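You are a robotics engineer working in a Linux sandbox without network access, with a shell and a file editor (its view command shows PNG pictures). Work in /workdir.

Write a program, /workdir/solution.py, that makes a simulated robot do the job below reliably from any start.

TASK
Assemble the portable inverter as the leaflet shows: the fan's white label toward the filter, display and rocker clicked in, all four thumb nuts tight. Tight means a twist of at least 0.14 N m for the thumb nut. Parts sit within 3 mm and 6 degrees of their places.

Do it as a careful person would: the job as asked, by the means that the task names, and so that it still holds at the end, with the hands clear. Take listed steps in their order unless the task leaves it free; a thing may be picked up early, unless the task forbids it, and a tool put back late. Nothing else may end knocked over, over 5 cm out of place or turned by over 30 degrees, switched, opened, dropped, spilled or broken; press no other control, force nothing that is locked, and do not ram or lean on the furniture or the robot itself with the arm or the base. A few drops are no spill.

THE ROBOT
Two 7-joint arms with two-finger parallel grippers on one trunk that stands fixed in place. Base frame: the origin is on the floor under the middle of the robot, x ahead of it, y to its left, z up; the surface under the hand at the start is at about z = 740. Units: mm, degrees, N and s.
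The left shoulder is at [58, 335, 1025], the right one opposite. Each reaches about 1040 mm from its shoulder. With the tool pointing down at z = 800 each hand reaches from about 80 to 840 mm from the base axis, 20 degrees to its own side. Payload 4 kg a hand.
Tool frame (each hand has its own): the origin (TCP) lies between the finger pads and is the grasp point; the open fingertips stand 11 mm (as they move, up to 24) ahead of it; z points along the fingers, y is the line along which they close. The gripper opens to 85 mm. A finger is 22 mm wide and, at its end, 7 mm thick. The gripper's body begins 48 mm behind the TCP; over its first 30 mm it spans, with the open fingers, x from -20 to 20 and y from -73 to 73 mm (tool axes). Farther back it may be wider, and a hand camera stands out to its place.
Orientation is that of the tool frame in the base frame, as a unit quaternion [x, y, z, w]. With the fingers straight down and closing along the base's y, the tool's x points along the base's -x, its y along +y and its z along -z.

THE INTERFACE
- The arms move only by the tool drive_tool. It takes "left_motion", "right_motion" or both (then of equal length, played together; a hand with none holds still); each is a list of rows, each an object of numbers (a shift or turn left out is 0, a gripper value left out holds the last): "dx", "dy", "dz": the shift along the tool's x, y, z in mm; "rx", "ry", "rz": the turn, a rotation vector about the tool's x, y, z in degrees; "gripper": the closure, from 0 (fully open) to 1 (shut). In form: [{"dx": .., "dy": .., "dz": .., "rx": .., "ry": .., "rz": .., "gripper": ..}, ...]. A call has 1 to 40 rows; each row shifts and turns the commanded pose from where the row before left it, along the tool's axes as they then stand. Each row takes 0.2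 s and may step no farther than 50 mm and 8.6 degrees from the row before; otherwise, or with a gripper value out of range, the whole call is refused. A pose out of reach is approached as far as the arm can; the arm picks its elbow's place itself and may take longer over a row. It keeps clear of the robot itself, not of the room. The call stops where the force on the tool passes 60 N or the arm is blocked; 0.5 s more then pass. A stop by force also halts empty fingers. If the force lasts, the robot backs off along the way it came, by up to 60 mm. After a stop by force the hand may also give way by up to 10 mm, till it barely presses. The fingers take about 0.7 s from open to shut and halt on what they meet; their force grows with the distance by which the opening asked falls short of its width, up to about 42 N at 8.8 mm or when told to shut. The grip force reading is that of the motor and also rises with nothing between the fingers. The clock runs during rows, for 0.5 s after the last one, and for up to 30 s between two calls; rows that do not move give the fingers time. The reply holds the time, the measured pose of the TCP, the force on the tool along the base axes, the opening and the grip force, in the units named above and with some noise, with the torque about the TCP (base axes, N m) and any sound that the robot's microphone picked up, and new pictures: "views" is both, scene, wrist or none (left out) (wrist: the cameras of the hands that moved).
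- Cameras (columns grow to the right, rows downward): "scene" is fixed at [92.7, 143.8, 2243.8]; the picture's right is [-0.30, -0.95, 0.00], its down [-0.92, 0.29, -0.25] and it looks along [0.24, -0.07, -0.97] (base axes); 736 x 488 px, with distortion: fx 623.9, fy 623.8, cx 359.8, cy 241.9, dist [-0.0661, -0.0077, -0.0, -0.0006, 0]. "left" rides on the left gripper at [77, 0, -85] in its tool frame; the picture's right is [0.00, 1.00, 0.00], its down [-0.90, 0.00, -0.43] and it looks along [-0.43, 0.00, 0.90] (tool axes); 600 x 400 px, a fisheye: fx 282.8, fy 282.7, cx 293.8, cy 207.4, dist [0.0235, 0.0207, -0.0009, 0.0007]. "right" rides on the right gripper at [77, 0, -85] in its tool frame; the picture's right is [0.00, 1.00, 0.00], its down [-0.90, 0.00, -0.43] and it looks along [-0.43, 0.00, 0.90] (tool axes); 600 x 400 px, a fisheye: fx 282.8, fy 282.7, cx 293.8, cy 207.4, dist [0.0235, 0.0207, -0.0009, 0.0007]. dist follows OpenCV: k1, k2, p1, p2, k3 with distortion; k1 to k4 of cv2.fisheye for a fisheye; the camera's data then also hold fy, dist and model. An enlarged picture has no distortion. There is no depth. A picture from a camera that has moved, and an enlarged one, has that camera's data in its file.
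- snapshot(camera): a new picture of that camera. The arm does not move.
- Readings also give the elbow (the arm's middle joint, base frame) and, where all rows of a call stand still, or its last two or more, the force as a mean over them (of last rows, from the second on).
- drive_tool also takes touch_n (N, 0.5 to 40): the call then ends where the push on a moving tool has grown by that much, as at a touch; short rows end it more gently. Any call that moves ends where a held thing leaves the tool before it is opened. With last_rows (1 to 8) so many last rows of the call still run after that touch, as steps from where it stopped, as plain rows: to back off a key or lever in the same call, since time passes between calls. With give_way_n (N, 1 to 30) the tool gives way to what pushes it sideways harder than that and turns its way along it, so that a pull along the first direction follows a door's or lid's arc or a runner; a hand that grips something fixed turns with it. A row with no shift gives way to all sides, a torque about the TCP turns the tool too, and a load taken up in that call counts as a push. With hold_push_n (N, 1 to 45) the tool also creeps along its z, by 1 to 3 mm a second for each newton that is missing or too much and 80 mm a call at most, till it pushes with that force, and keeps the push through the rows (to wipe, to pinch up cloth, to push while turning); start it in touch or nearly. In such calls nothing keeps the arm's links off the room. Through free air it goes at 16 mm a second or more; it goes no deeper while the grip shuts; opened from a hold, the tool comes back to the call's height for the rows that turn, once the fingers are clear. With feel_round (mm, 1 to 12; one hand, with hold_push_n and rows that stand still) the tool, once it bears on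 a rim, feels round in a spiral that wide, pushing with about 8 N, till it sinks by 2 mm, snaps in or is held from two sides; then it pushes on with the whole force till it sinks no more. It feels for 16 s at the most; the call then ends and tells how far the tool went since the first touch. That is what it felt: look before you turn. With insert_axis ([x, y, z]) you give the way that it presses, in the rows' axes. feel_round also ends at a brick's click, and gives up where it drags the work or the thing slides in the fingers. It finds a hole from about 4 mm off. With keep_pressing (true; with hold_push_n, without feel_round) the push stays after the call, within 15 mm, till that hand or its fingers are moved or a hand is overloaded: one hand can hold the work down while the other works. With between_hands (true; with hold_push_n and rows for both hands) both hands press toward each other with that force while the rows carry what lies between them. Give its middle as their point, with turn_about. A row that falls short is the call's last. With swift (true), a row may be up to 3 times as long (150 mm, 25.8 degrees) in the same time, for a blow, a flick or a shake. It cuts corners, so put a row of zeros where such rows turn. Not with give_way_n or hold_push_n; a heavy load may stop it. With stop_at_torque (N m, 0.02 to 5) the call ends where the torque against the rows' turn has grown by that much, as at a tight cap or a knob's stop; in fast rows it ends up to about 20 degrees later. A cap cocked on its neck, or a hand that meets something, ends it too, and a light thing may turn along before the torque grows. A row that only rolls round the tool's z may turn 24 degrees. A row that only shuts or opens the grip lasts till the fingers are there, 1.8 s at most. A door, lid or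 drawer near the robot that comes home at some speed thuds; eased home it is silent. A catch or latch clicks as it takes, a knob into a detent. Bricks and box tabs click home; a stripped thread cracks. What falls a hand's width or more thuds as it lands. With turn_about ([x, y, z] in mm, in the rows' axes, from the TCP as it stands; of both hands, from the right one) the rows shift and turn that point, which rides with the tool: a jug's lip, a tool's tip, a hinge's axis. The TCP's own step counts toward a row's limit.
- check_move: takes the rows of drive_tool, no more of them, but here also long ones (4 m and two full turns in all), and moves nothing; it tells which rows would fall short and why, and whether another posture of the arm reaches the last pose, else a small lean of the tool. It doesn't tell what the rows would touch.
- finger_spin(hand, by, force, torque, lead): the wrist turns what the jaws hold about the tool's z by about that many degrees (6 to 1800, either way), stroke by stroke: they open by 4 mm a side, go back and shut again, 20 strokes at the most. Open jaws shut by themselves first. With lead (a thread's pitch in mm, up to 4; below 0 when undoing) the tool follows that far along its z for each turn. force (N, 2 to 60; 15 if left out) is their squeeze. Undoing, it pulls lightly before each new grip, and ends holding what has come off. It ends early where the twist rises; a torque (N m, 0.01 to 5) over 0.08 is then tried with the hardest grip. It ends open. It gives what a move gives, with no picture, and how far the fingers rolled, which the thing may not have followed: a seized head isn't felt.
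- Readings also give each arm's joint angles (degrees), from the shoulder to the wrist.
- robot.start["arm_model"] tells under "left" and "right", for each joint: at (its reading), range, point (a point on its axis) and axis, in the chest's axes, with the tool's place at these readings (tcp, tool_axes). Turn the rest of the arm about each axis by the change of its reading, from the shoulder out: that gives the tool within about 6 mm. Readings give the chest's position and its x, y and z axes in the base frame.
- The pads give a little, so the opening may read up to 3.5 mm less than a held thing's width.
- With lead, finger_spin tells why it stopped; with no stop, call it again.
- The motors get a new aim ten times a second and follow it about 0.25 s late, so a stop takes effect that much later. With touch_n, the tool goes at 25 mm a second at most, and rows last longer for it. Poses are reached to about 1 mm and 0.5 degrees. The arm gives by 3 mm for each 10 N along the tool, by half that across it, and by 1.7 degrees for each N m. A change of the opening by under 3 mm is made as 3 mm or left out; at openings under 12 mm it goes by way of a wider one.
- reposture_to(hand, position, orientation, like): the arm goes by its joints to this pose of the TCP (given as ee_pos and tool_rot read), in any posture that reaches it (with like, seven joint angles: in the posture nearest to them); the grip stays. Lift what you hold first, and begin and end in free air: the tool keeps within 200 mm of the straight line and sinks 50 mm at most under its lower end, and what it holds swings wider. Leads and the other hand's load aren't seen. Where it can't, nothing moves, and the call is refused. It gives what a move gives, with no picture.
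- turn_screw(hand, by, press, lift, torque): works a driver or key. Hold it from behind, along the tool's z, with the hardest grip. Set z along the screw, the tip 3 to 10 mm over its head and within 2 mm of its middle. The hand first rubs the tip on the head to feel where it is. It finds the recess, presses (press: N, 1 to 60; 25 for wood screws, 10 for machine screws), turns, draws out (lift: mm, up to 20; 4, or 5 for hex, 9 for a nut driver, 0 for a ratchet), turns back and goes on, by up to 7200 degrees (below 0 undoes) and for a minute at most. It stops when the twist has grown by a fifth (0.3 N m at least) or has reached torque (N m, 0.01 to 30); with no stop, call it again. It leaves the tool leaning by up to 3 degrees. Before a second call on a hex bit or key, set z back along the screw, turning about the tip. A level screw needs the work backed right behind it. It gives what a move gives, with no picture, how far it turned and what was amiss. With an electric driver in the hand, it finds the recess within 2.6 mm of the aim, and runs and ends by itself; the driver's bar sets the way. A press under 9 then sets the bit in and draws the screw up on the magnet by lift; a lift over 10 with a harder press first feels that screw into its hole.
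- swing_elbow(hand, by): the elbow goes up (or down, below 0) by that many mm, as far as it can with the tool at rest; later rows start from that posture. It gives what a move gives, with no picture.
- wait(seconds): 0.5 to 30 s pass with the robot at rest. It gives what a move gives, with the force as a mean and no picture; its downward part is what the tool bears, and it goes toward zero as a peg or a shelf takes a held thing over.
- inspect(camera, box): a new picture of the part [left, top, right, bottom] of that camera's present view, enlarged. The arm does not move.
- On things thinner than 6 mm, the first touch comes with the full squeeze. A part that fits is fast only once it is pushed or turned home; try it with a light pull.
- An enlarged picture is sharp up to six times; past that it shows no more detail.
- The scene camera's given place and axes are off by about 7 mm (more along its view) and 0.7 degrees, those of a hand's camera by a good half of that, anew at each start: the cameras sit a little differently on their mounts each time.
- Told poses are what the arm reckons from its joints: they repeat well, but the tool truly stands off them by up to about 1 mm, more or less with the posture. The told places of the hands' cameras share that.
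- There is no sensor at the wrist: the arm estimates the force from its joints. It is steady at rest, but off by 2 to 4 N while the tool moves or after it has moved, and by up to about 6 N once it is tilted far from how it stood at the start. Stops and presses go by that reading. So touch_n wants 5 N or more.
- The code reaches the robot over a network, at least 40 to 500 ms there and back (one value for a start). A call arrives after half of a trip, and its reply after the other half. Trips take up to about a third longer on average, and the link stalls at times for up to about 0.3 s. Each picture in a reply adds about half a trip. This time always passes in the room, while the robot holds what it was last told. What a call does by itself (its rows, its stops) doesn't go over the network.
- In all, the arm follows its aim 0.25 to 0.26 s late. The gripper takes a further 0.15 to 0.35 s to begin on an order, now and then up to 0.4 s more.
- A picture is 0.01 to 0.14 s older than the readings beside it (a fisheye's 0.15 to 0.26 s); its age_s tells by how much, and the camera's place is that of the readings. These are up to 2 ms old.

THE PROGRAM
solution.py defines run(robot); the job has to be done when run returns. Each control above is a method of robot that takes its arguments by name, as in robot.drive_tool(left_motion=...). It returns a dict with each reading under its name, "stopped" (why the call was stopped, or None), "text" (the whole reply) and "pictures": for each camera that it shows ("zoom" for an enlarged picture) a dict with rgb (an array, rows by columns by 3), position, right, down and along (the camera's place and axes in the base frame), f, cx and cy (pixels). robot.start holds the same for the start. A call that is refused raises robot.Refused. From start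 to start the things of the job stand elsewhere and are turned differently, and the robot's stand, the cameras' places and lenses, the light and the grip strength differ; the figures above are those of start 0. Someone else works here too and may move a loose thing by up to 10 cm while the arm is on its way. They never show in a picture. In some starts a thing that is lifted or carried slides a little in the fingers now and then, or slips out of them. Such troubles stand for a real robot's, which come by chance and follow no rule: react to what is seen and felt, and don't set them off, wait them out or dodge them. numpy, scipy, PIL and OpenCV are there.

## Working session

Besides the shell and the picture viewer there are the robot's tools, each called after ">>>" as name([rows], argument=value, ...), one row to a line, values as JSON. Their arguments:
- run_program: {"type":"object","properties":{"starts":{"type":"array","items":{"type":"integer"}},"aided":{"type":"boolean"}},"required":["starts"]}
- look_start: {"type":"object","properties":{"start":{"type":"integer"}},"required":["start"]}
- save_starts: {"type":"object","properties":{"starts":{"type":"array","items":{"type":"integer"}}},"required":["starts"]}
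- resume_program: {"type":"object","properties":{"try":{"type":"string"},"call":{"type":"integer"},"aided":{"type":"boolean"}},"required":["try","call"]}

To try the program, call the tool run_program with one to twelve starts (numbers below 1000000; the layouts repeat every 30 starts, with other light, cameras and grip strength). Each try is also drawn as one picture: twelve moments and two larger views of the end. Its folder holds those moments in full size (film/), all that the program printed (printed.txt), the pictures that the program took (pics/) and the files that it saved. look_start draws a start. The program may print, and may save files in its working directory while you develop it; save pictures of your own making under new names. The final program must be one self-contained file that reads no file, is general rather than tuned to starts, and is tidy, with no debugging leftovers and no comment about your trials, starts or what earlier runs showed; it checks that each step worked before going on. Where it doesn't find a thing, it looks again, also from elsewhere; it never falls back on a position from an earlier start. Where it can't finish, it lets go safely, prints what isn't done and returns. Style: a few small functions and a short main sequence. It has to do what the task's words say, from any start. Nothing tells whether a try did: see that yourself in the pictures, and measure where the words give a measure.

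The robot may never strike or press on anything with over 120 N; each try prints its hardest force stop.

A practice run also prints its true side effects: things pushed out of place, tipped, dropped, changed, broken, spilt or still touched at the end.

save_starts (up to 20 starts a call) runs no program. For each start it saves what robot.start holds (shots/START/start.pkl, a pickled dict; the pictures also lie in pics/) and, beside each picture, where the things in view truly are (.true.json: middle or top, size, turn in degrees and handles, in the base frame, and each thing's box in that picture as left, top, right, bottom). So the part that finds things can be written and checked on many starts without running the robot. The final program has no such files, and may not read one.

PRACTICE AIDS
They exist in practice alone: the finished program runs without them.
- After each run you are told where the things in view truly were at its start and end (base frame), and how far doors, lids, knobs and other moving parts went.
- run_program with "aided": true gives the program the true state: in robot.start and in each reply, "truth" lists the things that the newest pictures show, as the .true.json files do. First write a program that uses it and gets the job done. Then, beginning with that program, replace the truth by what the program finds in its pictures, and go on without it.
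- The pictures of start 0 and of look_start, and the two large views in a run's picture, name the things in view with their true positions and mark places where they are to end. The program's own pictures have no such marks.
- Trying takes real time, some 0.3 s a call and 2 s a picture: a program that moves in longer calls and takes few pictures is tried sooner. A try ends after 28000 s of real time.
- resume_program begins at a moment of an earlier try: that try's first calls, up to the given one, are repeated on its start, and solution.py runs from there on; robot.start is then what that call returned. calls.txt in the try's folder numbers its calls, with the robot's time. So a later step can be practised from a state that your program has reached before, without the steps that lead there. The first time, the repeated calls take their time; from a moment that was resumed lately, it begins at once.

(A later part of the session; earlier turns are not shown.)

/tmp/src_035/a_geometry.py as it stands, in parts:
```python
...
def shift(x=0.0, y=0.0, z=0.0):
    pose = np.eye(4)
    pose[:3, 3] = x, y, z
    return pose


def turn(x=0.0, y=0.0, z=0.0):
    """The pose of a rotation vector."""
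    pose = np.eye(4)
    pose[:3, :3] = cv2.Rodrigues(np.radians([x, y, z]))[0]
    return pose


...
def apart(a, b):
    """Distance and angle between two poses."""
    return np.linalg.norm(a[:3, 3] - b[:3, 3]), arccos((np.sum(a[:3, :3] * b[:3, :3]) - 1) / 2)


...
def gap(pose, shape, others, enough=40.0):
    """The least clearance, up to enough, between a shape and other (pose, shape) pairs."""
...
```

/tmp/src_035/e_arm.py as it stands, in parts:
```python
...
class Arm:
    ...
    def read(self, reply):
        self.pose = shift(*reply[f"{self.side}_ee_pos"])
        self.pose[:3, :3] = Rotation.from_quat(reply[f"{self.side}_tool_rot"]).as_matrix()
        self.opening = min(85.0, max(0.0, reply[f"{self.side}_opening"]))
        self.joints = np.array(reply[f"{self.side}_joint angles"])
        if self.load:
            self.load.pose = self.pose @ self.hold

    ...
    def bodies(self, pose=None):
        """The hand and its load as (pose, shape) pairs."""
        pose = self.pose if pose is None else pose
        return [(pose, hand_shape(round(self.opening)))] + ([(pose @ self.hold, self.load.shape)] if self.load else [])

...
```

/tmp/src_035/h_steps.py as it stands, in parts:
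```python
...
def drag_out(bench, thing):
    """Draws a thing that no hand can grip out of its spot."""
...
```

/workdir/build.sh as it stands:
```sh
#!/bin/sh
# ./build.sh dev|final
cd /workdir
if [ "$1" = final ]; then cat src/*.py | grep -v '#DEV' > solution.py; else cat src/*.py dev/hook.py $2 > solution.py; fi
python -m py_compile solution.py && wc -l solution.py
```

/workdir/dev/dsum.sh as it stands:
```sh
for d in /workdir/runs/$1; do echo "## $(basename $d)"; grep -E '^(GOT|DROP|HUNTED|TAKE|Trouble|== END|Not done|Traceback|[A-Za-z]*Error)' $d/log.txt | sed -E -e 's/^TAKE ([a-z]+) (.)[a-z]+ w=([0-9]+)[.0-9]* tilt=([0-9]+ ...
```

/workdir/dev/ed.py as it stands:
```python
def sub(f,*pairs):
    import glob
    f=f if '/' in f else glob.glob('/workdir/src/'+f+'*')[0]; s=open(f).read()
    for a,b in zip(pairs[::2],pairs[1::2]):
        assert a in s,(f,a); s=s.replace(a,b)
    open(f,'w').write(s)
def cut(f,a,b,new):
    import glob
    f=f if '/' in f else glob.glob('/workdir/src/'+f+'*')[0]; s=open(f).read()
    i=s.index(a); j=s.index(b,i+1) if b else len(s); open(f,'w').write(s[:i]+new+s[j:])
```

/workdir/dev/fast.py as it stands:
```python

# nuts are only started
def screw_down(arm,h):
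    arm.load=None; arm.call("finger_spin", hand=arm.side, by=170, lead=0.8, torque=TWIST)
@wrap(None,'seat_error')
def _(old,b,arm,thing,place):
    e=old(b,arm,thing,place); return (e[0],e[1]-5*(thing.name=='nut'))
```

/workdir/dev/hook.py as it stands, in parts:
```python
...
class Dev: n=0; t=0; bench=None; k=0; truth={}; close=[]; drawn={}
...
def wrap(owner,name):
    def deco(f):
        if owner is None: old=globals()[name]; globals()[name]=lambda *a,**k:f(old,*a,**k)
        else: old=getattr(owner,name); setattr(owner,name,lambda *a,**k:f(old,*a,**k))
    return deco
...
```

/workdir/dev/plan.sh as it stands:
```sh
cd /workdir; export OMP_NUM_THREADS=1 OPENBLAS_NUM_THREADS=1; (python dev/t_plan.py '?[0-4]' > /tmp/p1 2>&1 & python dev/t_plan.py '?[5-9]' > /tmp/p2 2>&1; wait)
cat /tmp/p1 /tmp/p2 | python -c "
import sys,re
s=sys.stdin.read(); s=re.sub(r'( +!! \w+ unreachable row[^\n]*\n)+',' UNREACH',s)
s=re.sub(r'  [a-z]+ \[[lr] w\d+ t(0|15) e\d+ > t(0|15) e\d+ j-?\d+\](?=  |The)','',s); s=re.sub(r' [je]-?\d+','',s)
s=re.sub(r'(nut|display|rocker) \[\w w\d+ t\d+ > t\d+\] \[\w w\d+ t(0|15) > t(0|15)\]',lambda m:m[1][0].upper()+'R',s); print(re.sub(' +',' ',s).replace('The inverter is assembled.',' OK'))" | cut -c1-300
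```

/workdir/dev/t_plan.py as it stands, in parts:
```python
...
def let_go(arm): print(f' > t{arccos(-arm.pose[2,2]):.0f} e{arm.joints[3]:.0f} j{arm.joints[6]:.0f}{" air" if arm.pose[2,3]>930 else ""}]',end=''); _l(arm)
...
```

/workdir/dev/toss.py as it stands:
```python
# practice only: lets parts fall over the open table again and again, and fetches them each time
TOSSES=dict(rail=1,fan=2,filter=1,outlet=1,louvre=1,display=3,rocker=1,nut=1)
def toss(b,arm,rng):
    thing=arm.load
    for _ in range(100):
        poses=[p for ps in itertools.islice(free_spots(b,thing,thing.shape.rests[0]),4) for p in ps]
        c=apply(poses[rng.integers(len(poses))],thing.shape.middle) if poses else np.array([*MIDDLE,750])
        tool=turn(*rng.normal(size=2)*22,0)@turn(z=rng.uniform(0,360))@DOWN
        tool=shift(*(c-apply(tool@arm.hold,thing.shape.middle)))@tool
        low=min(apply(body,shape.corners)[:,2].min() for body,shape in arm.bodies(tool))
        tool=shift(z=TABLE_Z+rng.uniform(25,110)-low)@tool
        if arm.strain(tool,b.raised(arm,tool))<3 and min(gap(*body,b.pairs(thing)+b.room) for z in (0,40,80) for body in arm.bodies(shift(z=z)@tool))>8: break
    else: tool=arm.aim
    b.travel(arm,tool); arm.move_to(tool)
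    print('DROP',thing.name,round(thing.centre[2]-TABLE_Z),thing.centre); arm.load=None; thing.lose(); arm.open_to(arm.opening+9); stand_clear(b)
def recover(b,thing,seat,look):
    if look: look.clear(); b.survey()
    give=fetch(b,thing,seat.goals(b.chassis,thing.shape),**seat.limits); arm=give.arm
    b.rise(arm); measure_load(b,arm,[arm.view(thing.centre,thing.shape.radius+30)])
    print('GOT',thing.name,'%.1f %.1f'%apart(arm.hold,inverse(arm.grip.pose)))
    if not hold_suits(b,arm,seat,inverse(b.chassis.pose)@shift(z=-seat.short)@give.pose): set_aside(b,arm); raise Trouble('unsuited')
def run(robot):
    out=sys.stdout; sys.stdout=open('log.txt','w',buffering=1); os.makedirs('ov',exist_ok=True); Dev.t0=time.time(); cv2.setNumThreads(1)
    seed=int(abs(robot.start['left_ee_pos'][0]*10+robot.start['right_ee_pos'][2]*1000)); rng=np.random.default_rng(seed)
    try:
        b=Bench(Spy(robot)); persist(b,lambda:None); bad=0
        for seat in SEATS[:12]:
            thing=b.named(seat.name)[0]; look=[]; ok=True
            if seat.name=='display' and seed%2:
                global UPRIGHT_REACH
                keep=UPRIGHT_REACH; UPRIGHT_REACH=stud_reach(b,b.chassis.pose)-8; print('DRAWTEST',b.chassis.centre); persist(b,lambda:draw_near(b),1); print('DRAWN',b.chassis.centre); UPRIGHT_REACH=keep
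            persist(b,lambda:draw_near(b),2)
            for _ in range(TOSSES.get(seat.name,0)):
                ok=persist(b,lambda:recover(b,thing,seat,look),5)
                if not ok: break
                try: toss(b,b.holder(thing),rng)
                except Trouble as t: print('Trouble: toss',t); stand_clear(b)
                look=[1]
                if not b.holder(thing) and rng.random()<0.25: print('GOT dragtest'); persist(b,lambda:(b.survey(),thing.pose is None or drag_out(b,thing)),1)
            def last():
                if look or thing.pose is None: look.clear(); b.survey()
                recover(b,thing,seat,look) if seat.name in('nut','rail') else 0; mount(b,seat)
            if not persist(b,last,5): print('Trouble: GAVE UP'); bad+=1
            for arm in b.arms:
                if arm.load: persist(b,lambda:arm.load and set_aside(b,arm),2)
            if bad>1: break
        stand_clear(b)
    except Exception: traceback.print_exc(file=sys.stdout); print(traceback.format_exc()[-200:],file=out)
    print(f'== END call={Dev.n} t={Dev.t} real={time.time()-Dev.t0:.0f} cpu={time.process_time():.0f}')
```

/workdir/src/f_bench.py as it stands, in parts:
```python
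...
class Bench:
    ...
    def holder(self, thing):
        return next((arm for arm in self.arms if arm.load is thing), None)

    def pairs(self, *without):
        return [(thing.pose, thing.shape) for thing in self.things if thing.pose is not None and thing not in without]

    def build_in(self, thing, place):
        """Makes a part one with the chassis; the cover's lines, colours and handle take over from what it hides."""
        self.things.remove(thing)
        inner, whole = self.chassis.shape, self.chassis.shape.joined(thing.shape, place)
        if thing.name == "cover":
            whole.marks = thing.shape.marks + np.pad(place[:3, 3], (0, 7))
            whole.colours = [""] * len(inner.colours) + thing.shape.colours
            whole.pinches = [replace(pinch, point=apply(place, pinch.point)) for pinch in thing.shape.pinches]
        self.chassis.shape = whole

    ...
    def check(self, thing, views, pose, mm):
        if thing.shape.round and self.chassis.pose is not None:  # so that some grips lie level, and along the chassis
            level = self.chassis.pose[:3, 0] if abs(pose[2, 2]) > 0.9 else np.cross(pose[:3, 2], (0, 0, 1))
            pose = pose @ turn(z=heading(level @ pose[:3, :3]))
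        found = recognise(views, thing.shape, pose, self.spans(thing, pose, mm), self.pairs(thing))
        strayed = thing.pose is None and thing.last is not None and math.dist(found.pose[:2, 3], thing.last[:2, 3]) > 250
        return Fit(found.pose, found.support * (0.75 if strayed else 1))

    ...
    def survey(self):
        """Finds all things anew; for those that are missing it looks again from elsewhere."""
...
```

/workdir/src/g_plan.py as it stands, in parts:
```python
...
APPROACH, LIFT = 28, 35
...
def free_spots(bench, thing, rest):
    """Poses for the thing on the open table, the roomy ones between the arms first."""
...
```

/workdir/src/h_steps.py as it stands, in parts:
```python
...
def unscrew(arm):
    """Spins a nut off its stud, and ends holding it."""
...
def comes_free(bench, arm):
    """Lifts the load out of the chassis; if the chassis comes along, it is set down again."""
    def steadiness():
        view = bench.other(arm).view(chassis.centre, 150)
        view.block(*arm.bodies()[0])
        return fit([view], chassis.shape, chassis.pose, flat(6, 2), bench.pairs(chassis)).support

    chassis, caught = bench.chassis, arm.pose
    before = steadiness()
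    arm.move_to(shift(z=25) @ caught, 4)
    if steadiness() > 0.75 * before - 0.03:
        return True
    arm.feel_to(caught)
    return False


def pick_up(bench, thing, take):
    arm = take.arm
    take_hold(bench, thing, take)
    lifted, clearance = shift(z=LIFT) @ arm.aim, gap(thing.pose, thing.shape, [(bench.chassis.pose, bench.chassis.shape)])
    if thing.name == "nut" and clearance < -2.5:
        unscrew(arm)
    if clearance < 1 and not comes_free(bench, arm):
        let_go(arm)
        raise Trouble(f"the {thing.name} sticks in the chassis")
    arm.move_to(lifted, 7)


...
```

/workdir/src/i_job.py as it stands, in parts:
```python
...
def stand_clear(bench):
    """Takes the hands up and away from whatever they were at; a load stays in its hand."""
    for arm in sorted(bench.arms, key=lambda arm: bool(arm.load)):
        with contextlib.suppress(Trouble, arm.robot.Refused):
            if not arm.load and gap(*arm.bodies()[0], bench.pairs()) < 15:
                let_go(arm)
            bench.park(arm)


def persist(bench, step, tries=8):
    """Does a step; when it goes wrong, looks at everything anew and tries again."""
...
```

```bash
cd /workdir && cat > /tmp/e.py <<'E'
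exec(open('/workdir/dev/ed.py').read())
sub('f','''        strayed = thing.pose is None''','''        if thing is self.chassis and self.first_place is not None and apart(found.pose, self.first_place)[1] > 90:
            found.pose = found.pose @ turn(z=180)  # its ends look much alike under the cover
        strayed = thing.pose is None''')
sub('h','''    """Lifts the load out of the chassis; if the chassis comes along, it is set down again."""''','''    """Lifts a load that touches the chassis off it; if the chassis comes along, it is set down again."""''',
'''    before = steadiness()
''','''    if bench.gap_to_chassis(arm.load) > 2:
        return True
    before = steadiness()
''','''    lifted, clearance = shift(z=LIFT) @ arm.aim, gap(thing.pose, thing.shape, [(bench.chassis.pose, bench.chassis.shape)])
    if thing.name == "nut" and clearance < -2.5:
        unscrew(arm)
    if clearance < 1 and not comes_free(bench, arm):''','''    lifted = shift(z=LIFT) @ arm.aim
    if thing.name == "nut" and bench.gap_to_chassis(thing) < -2.5:
        unscrew(arm)
    if not comes_free(bench, arm):''')
sub('f','''    def build_in(''','''    def gap_to_chassis(self, thing):
        return math.inf if self.chassis.pose is None else gap(thing.pose, thing.shape, [(self.chassis.pose, self.chassis.shape)])

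    def build_in(''')
sub('i','''            if not arm.load and gap(*arm.bodies()[0], bench.pairs()) < 15:
                let_go(arm)
''','''            stuck = arm.load is bench.chassis or arm.load and not comes_free(bench, arm)
            if stuck or not arm.load and gap(*arm.bodies()[0], bench.pairs()) < 15:
                let_go(arm)
''','a load stays in its hand','a loose load stays in its hand')
E
python /tmp/e.py; sed -n 1,60p dev/t_plan.py; time sh dev/plan.sh
```

```text
# offline kinematic run of the whole job from a run's first state: python dev/t_plan.py RUN...
exec(open('/workdir/dev/lib.py').read())
import traceback
class Fake:
    start=shot_start(0)
    class Refused(Exception): pass
    def __init__(s): s.t=0
    def bind(s,b): s.b=b; s.A={a.side:a for a in b.arms}; s.P={a.side:a.aim for a in b.arms}; s.O={h:85 for h in s.A}; s.J={a.side:a.joints for a in b.arms}; s.W={h:0 for h in s.A}
    def reply(s,**k):
        r=dict(stopped=None,text='',heard='snap')
        for h in s.A: r.update({h+'_ee_pos':s.P[h][:3,3],h+'_tool_rot':Rotation.from_matrix(s.P[h][:3,:3]).as_quat(),h+'_opening':s.O[h],h+'_joint angles':s.J[h]})
        return r|k
    def drive_tool(s,**k):
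        h='left' if 'left_motion' in k else 'right'; a=s.A[h]; worst=9
        for r in k[h+'_motion']:
            s.t+=0.2
            if 'gripper' in r: s.O[h]=max(s.W[h],85*(1-r['gripper'])); s.W[h]=0; s.t+=1
            p=s.P[h]@shift(*[r.get(x,0) for x in('dx','dy','dz')])@turn(*[r.get(x,0) for x in('rx','ry','rz')])
            j=a.posture(p)
            if j is None: print(f'   !! {h} unreachable row',p[:3,3],[f.name for f in traceback.extract_stack()[3:-3]])
            else: s.J[h]=j
            s.P[h]=p
            worst=min(worst,gap(p,hand_shape(round(s.O[h])),s.b.pairs(a.load,s.b.other(a).load,CUR[0])+s.b.room+s.b.other(a).bodies()[:1]))
        if worst<0: print(f'   !! {h} hand gap {worst:.1f}',[f.name for f in traceback.extract_stack()[3:-3]])
        s.t+=0.8; return s.reply()
    def reposture_to(s,hand,position,orientation,like):
        s.P[hand]=shift(*position); s.P[hand][:3,:3]=Rotation.from_quat(orientation).as_matrix(); s.t+=1+np.abs(np.array(like)-s.J[hand]).max()/20; s.J[hand]=np.array(like); return s.reply()
    def finger_spin(s,hand,**k): return s.reply(stopped='torque asked',**{'fingers rolled':2})
    def wait(s,seconds): s.t+=1.3; return s.reply()
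CUR=[None]
Arm.view=lambda arm,*a,**k:arm.call('wait',seconds=0.5) and None
Bench.refit=lambda *a,**k:None
Bench.survey=lambda b:print('   survey')
side_view=lambda *a:[]; check_label=lambda *a:None; visible_marks=lambda *a:np.zeros(1); fit=lambda v,s,p,*a:Fit(p,1.0)
def seat_error(b,arm,thing,place):
    arm.open_to(60); h=thing.pose[2,3]-(b.chassis.pose@place)[2,3]
    if thing.name=='nut' or getattr(thing,'looked',0): return 0,0
    thing.looked=1; return 0,max(h,3*(thing.name in('display','rocker')))
_c=close_on
def close_on(thing,hold):
    arm,grip=hold.arm,hold.grip
    if abs(hold.lean)>8: print(' LEAN',hold.lean,apply(grip.pose,(0,0,17)).round(),grip.pose[:3,2],round(hold.cost),end='')
    arm.robot.W[arm.side]=grip.width; CUR[0]=thing; print(f' [{arm.side[0]} w{grip.width:.0f} t{arccos(-arm.pose[2,2]):.0f} e{arm.joints[3]:.0f}',end=''); _c(thing,hold)
_l=let_go
def let_go(arm): print(f' > t{arccos(-arm.pose[2,2]):.0f} e{arm.joints[3]:.0f} j{arm.joints[6]:.0f}{" air" if arm.pose[2,3]>930 else ""}]',end=''); _l(arm)
_m=mount
def mount(b,seat):
    t=time.process_time(); print(' ',seat.name,end=''); _m(b,seat); t=time.process_time()-t; print(f' ({t:.0f}s)' if t>4 else '',end='')
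_B=Bench
_p=persist
def persist(b,step,tries=1): return _p(b,step,1)
for r in sys.argv[1:] or ['*']:
  for d in sorted(glob.glob(f'/workdir/dev/states/L{r}.pkl')):
    R=Fake(); b=_B(R); restore(b,pickle.load(open(d,'rb'))); R.bind(b); Bench=lambda robot:b
    for a in b.arms: b.choose_parking(a)
    print(d[-7:-4],end=''); run(R)
L00 louvre [r w14 t1 > t0] [l w58 t45 > t45] RR NR OK
L01 louvre [r w58 t4 > t0] [l w58 t45 > t45] DR RR NR OK
L02 louvre [r w14 t39 > t45] OK
L03 louvre [r w58 t38 > t45] OK
L04 louvre [r w58 t1 > t0] [r w58 t30 > t60] NR OK
L10 louvre [r w58 t0 > t0] [r w58 t45 > t45] rocker [r w24 t4 > t0] OK
L11 louvre [r w58 t5 [l w2 t49 > t42 air] > t0] DR NR NR OK
L12 rail [r w16 t30 > t30] louvre [r w58 t30 > t60] cover [l w16 t30 > t30] [l w16 t0 > t0] NR OK
L13 louvre [r w14 t31 > t60] cover [l w22 t15 > t15] [l w16 t0 > t0] (5s) DR NR OK
L14 louvre [r w14 t29 > t60] DR NR (4s) NR OK
L20 louvre [r w58 t36 > t60] DR NR NR OK
L21 rail [l w14 t0 > t0] [l w16 t0 > t0] outlet [r w2 t30 > t30] louvreTrouble: the louvre is not in sight
Not done: louvre, cover, display, rocker, nut, nut, nut, nut
L22 rail [l w14 t0 > t0] [l w16 t0 > t0] louvre [r w14 t1 > t0] [r w58 t45 > t45] DR RR NR (4s) NR NR OK
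L23 rail [r w14 t0 > t0] [l w16 t0 > t0] louvre [r w58 t30 > t60] DR NR NR (4s) NR OK
L24 louvre [r w58 t1 > t0] [r w58 t45 > t45] NR OK
L05 rail [l w14 t0 > t0] [l w16 t0 > t0] louvre [r w58 t1 > t0] [r w58 t30 > t60] NR NR OK
L06 louvre LEAN -56 [ 0. 0. 69.] [ 0. -0. -1.] 61 [r w2 t15 > t0] nut [r w22 t4 > t0] NR OK
L07 louvre [r w58 t7 [l w2 t49 > t42 air] > t0] DR RR NR NR OK
L08 rail [l w14 t0 > t0] [l w16 t0 > t0] louvre [r w58 t1 > t0] [l w58 t30 > t60] RR NR NR OK
L09 louvre [r w58 t1 > t0] [l w58 t45 > t45] RR NR OK
L15 louvre [r w14 t38 > t45] display [l w32 t4 > t0] NR NR OK
L16 louvre [l w58 t29 > t60] NR OK
L17 louvre LEAN 32 [ 0. -40. 68.] [ 0. 0.97 -0.26] 46 [r w2 t56 [l w2 t35 > t40 air] > t0] DR NR nutTrouble: the nut is not in sight
Not done: nut
L18 louvre [r w14 t1 > t0] [l w58 t45 > t45] RR NR OK
L19 louvre [r w58 t30 > t60] NR OK
L25 louvre [r w58 t0 > t0] [r w58 t30 > t60] OK
L26 rail [l w16 t16 > t15] louvre UNREACH LEAN -40 [ 0. -40. 66.] [0. 0.97 0.26] 58 [r w2 t52 [l w2 t56 > t52 air] > t0] DR NR OK
L27 louvre [r w58 t4 > t0] [l w58 t45 > t45] NR OK
L28 louvre [r w58 t45 > t45] NR OK
L29 louvre [r w58 t1 > t0] [r w58 t30 > t60] cover [l w16 t0 > t0] (4s) NR OK

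real	4m22.963s
user	8m15.255s
sys	0m0.375s
```

```bash
cd /workdir && cat > /tmp/e.py <<'E'
exec(open('/workdir/dev/ed.py').read())
f='/workdir/dev/toss.py'
sub(f,"TOSSES=dict(rail=1,fan=2,filter=1,outlet=1,louvre=1,display=3,rocker=1,nut=1)","TOSSES=dict(rail=1,rocker=1,nut=1)",
"islice(free_spots(b,thing,thing.shape.rests[0]),4)","islice(free_spots(b,thing,thing.shape.rests[0]),2)","rng.uniform(25,110)","rng.uniform(25,70)",
"""                if not b.holder(thing) and rng.random()<0.25: print('GOT dragtest'); persist(b,lambda:(b.survey(),thing.pose is None or drag_out(b,thing)),1)
""","","if seat.name=='display' and seed%2:","if 0:","recover(b,thing,seat,look),5)","recover(b,thing,seat,look),3)","persist(b,last,5)","persist(b,last,3)","if bad>1: break","if bad: break",
"def toss(","""FAILED=set()
@wrap(None,'lower')
def _(old,b,arm,seat,place):
    ok=old(b,arm,seat,place)
    if seat.name in('filter','display','fan','outlet','cover') and seat.name not in FAILED: FAILED.add(seat.name); return False
    return ok
def toss(""")
open('/workdir/dev/hook.py','a').write("""@wrap(None,'comes_free')
def _(old,b,arm):
    n=Dev.n; r=old(b,arm)
    if Dev.n>n: print('GOT free' if r else 'GOT STUCK',arm.load.name)
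    return r
""")
E
python /tmp/e.py; cat dev/fast.py dev/toss.py > /tmp/x.py; ./build.sh dev /tmp/x.py; df -h /workdir | tail -1; du -sh runs
```

```text
2296 solution.py
/dev/vda        252G  4.4G   77G   6% /
2.8G	runs
```

>>> run_program(starts=[302,309])

```text
start 302: the program ran to its end; ended at 1982 s after 1057 calls; force stops 0; side effects: none; picture: runs/036_start302/film.png
truly, at the start (base frame, mm): inverter chassis middle [523.0, -58.0, 786.0], turned -95.0 degrees; board rail middle [425.0, -9.0, 749.0], turned 88.0 degrees; board rail middle [359.0, -57.0, 749.0], turned 75.0 degrees; tested circuit board middle [427.0, 268.0, 764.0], turned 133.0 degrees; case fan middle [391.0, -234.0, 770.0], turned -98.0 degrees; air filter middle [593.0, -305.0, 777.0], turned -86.0 degrees; louvred end plate middle [506.0, -312.0, 754.0], turned -176.0 degrees; outlet end plate middle [590.0, -253.0, 785.0], turned -86.0 degrees; inverter cover middle [601.0, 277.0, 795.0], turned -89.0 degrees; thumb nut middle [425.0, -481.0, 746.0], turned 63.0 degrees; thumb nut middle [375.0, -363.0, 746.0], turned 21.0 degrees; thumb nut middle [636.0, -21.0, 746.0], turned -163.0 degrees; thumb nut middle [676.0, -90.0, 746.0], turned -143.0 degrees; display module middle [518.0, -469.0, 749.0], turned -109.0 degrees; power rocker middle [623.0, -455.0, 751.0], turned -159.0 degrees; plate stand middle [593.0, -305.0, 758.0], turned -86.0 degrees
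truly, at the end (base frame, mm): inverter chassis middle [523.0, -58.0, 786.0], turned -95.0 degrees; board rail middle [486.0, -47.0, 755.0], turned 85.0 degrees; board rail middle [563.0, -53.0, 755.0], turned -95.0 degrees; tested circuit board middle [525.0, -50.0, 778.0], turned 175.0 degrees; case fan middle [516.0, -154.0, 776.0], turned 32.0 degrees; air filter middle [514.0, -170.0, 776.0], turned -94.0 degrees; louvred end plate middle [513.0, -186.0, 784.0], turned -95.0 degrees; outlet end plate middle [533.0, 57.0, 784.0], turned -95.0 degrees; inverter cover middle [524.0, -57.0, 801.0], turned -95.0 degrees; thumb nut middle [484.0, 65.0, 835.0], turned -127.0 degrees; thumb nut middle [563.0, -181.0, 835.0], turned 60.0 degrees; thumb nut middle [636.0, -21.0, 746.0], turned -163.0 degrees; thumb nut middle [676.0, -90.0, 746.0], turned -143.0 degrees; display module middle [531.0, 22.0, 823.0], turned -95.0 degrees; power rocker middle [518.0, -137.0, 824.0], turned 85.0 degrees; plate stand middle [593.0, -305.0, 758.0], turned -86.0 degrees

start 309: the program ran to its end; ended at 3306 s after 1365 calls; force stops 0; side effects: iv nut on the floor; picture: runs/036_start309/film.png
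truly, at the start (base frame, mm): inverter chassis middle [624.0, 49.0, 786.0], turned 89.0 degrees; board rail middle [459.0, -76.0, 749.0], turned 87.0 degrees; board rail middle [472.0, 145.0, 749.0], turned 84.0 degrees; tested circuit board middle [504.0, 354.0, 764.0], turned -11.0 degrees; case fan middle [518.0, -157.0, 770.0], turned -85.0 degrees; air filter middle [698.0, -214.0, 777.0], turned -96.0 degrees; louvred end plate middle [528.0, -329.0, 750.0], turned 120.0 degrees; outlet end plate middle [703.0, -163.0, 785.0], turned -96.0 degrees; inverter cover middle [725.0, 383.0, 795.0], turned 18.0 degrees; thumb nut middle [554.0, -449.0, 746.0], turned -156.0 degrees; thumb nut middle [429.0, -307.0, 746.0], turned -135.0 degrees; thumb nut middle [518.0, 48.0, 746.0], turned 1.0 degrees; thumb nut middle [721.0, -368.0, 746.0], turned 60.0 degrees; display module middle [580.0, -229.0, 749.0], turned 42.0 degrees; power rocker middle [652.0, -346.0, 751.0], turned 43.0 degrees; plate stand middle [698.0, -214.0, 758.0], turned -96.0 degrees
truly, at the end (base frame, mm): inverter chassis middle [623.0, 49.0, 786.0], turned 90.0 degrees; board rail middle [662.0, 41.0, 755.0], turned -90.0 degrees; board rail middle [584.0, 40.0, 755.0], turned 90.0 degrees; tested circuit board middle [623.0, 40.0, 778.0], turned 0.0 degrees; case fan middle [623.0, 144.0, 776.0], turned 161.0 degrees; air filter middle [622.0, 161.0, 776.0], turned -89.0 degrees; louvred end plate middle [622.0, 177.0, 784.0], turned 90.0 degrees; outlet end plate middle [624.0, -67.0, 784.0], turned 90.0 degrees; inverter cover middle [624.0, 50.0, 801.0], turned 90.0 degrees; thumb nut middle [554.0, -449.0, 746.0], turned -156.0 degrees; thumb nut middle [271.0, -59.0, 6.0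], turned -127.0 degrees; thumb nut middle [518.0, 48.0, 746.0], turned 1.0 degrees; thumb nut middle [721.0, -368.0, 746.0], turned 60.0 degrees; display module middle [624.0, -30.0, 823.0], turned 90.0 degrees; power rocker middle [623.0, 130.0, 824.0], turned -90.0 degrees; plate stand middle [698.0, -214.0, 758.0], turned -96.0 degrees
```

```bash
cd /workdir; sh dev/dsum.sh '036*' | cut -c1-1100
```

```text
## 036_start302
rail[r16 t0] GOT rail 0.5 0.6 
 DROP rail 88 H rail [311,-8,749.],[0,0,1.] rail[r16 t0] GOT rail 6.5 2.5 !unsuited !no hand gets at the rail H rail [352,30,748.],[0.01,-1.  ,0.02] rail[l17 t1] GOT rail 0.4 0.5 rail[r16 t0] GOT rail 0.5 0.7 
 DROP rail 84 H rail [380,-52,749.],[0,0,1.] rail[r16 t0] GOT free rail GOT rail 0.4 0.2 fan[r20 t0] GOT free fan filter[r3 t0] GOT free filter board[l51 t0] outlet[r2 t0] GOT free outlet louvre[r14 t40] cover[l15 t0] GOT free cover display[r31 t0] GOT STUCK display rocker[r31 t0] GOT rocker 0.4 0.6 
 DROP rocker 51 H rocker [385,-53,751.],[0.02,-0.02,-1.  ] rocker[l24 t31] rocker[l24 t45] rocker[r31 t0] nut[r22 t0] GOT nut 0.3 0.4 
 DROP nut 34 H nut [401,2,746.],[0,0,1.] nut[r22 t0] GOT nut 0.8 0.4 nut[r22 t0] GOT nut 0.5 0.4 
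 DROP nut 60 H nut [402,2,746.],[0,0,1.] nut[l22 t0] GOT nut 1.0 0.2 == END call=1057 t=1981.8 real=1537 cpu=171 
## 036_start309
H board [505,354,764.],[0,0,1.] rail[l16 t0] GOT rail 0.3 0.3 
 DROP rail 97 H rail [462,132,748.],[0,-1,0.] rail[l17 t0] GOT rail 0.9 0.5 rail[l16 t0] GOT rail 0.2 0.3 
 DROP rail 91 H rail [484,-72,748.],[0,-1,0.] rail[r17 t0] GOT rail 0.4 0.5 fan[l20 t0] GOT free fan filter[r3 t15] GOT free filter board[l51 t15] outlet[r2 t0] GOT free outlet louvre[r58 t0] louvre[l58 t45] cover[l15 t0] GOT free cover display[r31 t0] GOT STUCK display rocker[r31 t0] rocker[l24 t0] GOT rocker 0.5 0.3 
 DROP rocker 73 H rocker [473,-11,751.],[0,0,1.] rocker[l31 t0] rocker[l31 t0] nut[r22 t0] nut[l22 t0] GOT nut 0.9 0.2 !toss the nut slipped from the fingers H nut None H nut None !the nut is not in sight H nut None H nut None H nut None H nut None !the nut is not in sight H nut None H nut None H nut None H nut None !the nut is not in sight !GAVE UP == END call=1365 t=3305.3 real=2411 cpu=491 
```

```bash
cd /workdir && grep -B12 'Trouble: toss the nut slipped' runs/036_start309/log.txt | grep -v '^   ' | sed -e 's/  */ /g' | cut -c1-330; echo; grep -h -B3 'slipped from the fingers' runs/0[23]*/log.txt | grep 'left the tool' | sed -e 's/  */ /g' | cut -c1-170
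```

```text
 FIT refit nut v[890] s=0.79 c=0.84 n=[96] d=[-0.11 0.49 0. 0. 0. -0. ]
 FIT refit nut v[890] s=0.32 c=0.70 n=[99] d=[-0.19 0.16 0. 0. 0. 0. ]
 #891 t=1669.9 drive_ l 1 p=[466.5, -18.3, 791.9] F=[-1.0, 2.6, -1.4] op=30.7/0.1 
 #892 t=1672.1 drive_ l 7 {'touch_n': 8.0} p=[466.6, -19.0, 766.6] F=[0.3, 2.8, 0.0] op=30.7/0.0 
 #893 t=1673.5 drive_ l 1 p=[466.8, -19.1, 767.0] F=[0.3, 2.8, 0.2] op=21.1/37.2 
 #894 t=1675.3 drive_ l 5 p=[466.5, -18.8, 802.0] F=[0.5, 1.2, -1.2] op=21.1/37.4 
 #895 t=1677.3 drive_ l 5 p=[466.9, -18.8, 906.8] F=[2.1, 1.4, -0.9] op=21.1/37.3 
 FIT refit nut v[897] s=0.87 c=0.94 n=[66] d=[ 0.26 0.08 0.89 0.16 0.19 -0. ]
 FIT refit nut v[897] s=0.27 c=0.85 n=[81] d=[-0.08 -2.83 3.53 -6.07 -0.03 -0. ]
GOT nut 0.9 0.2
HEARD 'thud' ['stopped', 'text', 'time_s', 'chest position', 'chest axes', 'heard', 'stopped (left hand)', 'pictures']
 #898 t=1687.8 repost l p=[471.8, -16.0, 907.2] F=[1.0, 1.3, -0.8] op=12.1/0.1 [ 31 45 -3 67 -11 78 112] STOP stopped (left hand): the held thing left the tool; the commanded pose is now the measured one heard: thud | stopped (left hand): the held thing left the tool; the commanded pose is now the measured one
Trouble: toss the nut slipped from the fingers

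 #318 t=460.2 drive_ r 5 p=[590.0, -251.2, 868.0] F=[0.2, 0.5, -1.2] op=0.0/39.7 STOP stopped in row 5 (right hand): the held thing left the tool; the commanded pose is n
 #600 t=866.3 drive_ l 5 p=[635.3, -21.8, 801.9] F=[-0.2, 0.3, -1.9] op=11.6/0.1 STOP stopped in row 5 (left hand): the held thing left the tool; the commanded pose is no
 #131 t=246.9 repost r p=[463.6, -52.8, 953.8] F=[-1.2, 0.5, -0.4] op=10.4/0.0 [ 35 29 1 85 0 66 -40] STOP stopped (right hand): the held thing left the tool; the command
 #539 t=821.4 repost r p=[525.7, 3.0, 908.9] F=[1.1, -2.0, -1.4] op=12.0/0.0 [ 43 37 1 83 15 54 -66] STOP stopped (right hand): the held thing left the tool; the commande
 #579 t=965.0 drive_ l 5 p=[412.4, -3.5, 907.8] F=[0.1, 1.3, -1.1] op=12.0/0.0 STOP stopped in row 5 (left hand): the held thing left the tool; the commanded pose is now 
 #249 t=656.9 repost l p=[584.1, -67.3, 967.0] F=[2.0, 2.3, -0.7] op=0.0/36.4 [ 37 55 0 34 0 91 -42] STOP stopped (left hand): the held thing left the tool; the commanded
 #207 t=605.9 drive_ r 5 p=[486.4, -118.0, 843.2] F=[0.1, -1.6, -1.2] op=9.6/0.0 STOP stopped in row 5 (right hand): the held thing left the tool; the commanded pose is n
 #430 t=1251.2 drive_ l 5 p=[505.2, 317.1, 834.7] F=[-1.6, -1.2, 0.7] op=41.2/0.1 STOP stopped in row 5 (left hand): the held thing left the tool; the commanded pose is n
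 #309 t=625.3 repost l p=[623.1, 83.8, 952.9] F=[0.7, 0.0, -1.1] op=48.3/0.0 [ 21 33 10 84 -31 48 61] STOP stopped (left hand): the held thing left the tool; the commande
 #111 t=974.3 drive_ r 5 p=[546.8, -110.7, 867.2] F=[-0.1, 0.8, -0.7] op=0.0/37.6 STOP stopped in row 5 (right hand): the held thing left the tool; the commanded pose is 
 #406 t=755.9 drive_ r 5 p=[590.6, -251.3, 868.2] F=[0.2, -0.7, -1.0] op=0.0/32.1 STOP stopped in row 5 (right hand): the held thing left the tool; the commanded pose is 
 #571 t=1084.0 drive_ l 5 p=[601.3, 276.9, 892.0] F=[0.5, -0.8, 0.1] op=5.6/0.0 STOP stopped in row 5 (left hand): the held thing left the tool; the commanded pose is now
 #702 t=1307.7 drive_ r 5 p=[622.7, -454.3, 879.8] F=[0.2, -0.2, 1.4] op=21.6/0.1 STOP stopped in row 4 (right hand): the held thing left the tool; the commanded pose is 
 #409 t=882.3 repost r p=[562.1, -146.0, 939.6] F=[1.8, -0.5, 3.7] op=50.4/0.0 [ 47 54 1 70 50 92 -132] STOP stopped (right hand): the held thing left the tool; the comma
 #622 t=1347.2 drive_ l 5 p=[346.6, 160.8, 837.6] F=[1.6, -0.1, 0.6] op=41.2/0.0 STOP stopped in row 5 (left hand): the held thing left the tool; the commanded pose is no
 #533 t=1274.6 drive_ l 5 p=[448.4, 472.9, 921.1] F=[-0.6, 0.2, 1.0] op=41.3/0.1 STOP stopped in row 5 (left hand): the held thing left the tool; the commanded pose is no
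 #756 t=1743.8 drive_ l 5 p=[657.7, 456.6, 991.6] F=[-0.1, -0.1, 1.8] op=6.5/0.0 STOP stopped in row 5 (left hand): the held thing left the tool; the commanded pose is no
 #1193 t=2214.7 drive_ r 5 p=[424.1, -96.0, 795.5] F=[0.6, 0.8, 0.4] op=0.0/28.8 STOP stopped in row 3 (right hand): the held thing left the tool; the commanded pose is n
 #497 t=1162.0 drive_ r 5 p=[447.0, -19.1, 806.6] F=[-1.4, -0.5, 0.3] op=5.0/0.1 STOP stopped in row 5 (right hand): the held thing left the tool; the commanded pose is n
 #898 t=1687.8 repost l p=[471.8, -16.0, 907.2] F=[1.0, 1.3, -0.8] op=12.1/0.1 [ 31 45 -3 67 -11 78 112] STOP stopped (left hand): the held thing left the tool; the comma
```

```bash
cd /workdir; rm -rf runs/035*/pics; ./build.sh dev dev/fast.py; cat dev/sum.py | head -60
```

```text
2241 solution.py
# one-screen summary of runs: sum.py RUNGLOB...   (Q=1: only steps with anything unusual)
import sys,glob,re,os
for g in sys.argv[1:]:
  for d in sorted(glob.glob('/workdir/runs/'+g)):
    steps=[['']]
    for l in open(d+'/log.txt'):
        l=l.strip(); o=steps[-1]
        if m:=re.match(r'== STEP (\d+) (\w+) call=(\d+)',l): steps.append([f'{m[2]}@{m[3]}'])
        elif m:=re.match(r'TAKE (\w+) (\w)\w+ w=(\d+)\S* tilt=(\d+)',l): o.append(f'{m[1] if not o[0].startswith(m[1]) else ""}[{m[2]}{m[3]} t{m[4]}]')
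        elif m:=re.match(r'HEIGHT \w+ (\w)\w+ \[([^]]*)\]',l): o.append(('H' if m[1]=='T' else '!NOT-IN')+'('+','.join('%.1f'%float(x) for x in m[2].split()[:3])+')')
        elif m:=re.match(r'ERROR \w+ (\S+) (\S+)',l): o.append('E(%.1f,%.1f)'%(float(m[1]),float(m[2])))
        elif l.startswith('Trouble'): o.append('!'+l[9:110])
        elif l.startswith('WHERE'): o.append('<'+'>'.join(l.split(' > ')[-3:])+'>')
        elif l.startswith('HEARD'): o.append(('!' if 'snap' not in l else '')+'~'+l[6:l.index('[')].strip())
        elif 'feel_round' in l: o.append('!feel')
        elif 'left the tool' in l: o.append('!LEFT')
        elif m:=re.search(r'fingers rolled: (\d+)',l): o.append('r'+m[1]+('*' if 'torque asked' in l else '!?' if 'STOP' in l else ''))
        elif l.startswith(('Not done','The inverter','== END')) or re.match(r'\w*Error',l): steps.append(['!'+l[:90]])
    print('##',os.path.basename(d),'L%d'%(int(d.split('start')[1])%30))
    print(' | '.join(' '.join(s) for s in steps if '!' in ' '.join(s) or not os.environ.get('Q')))
```

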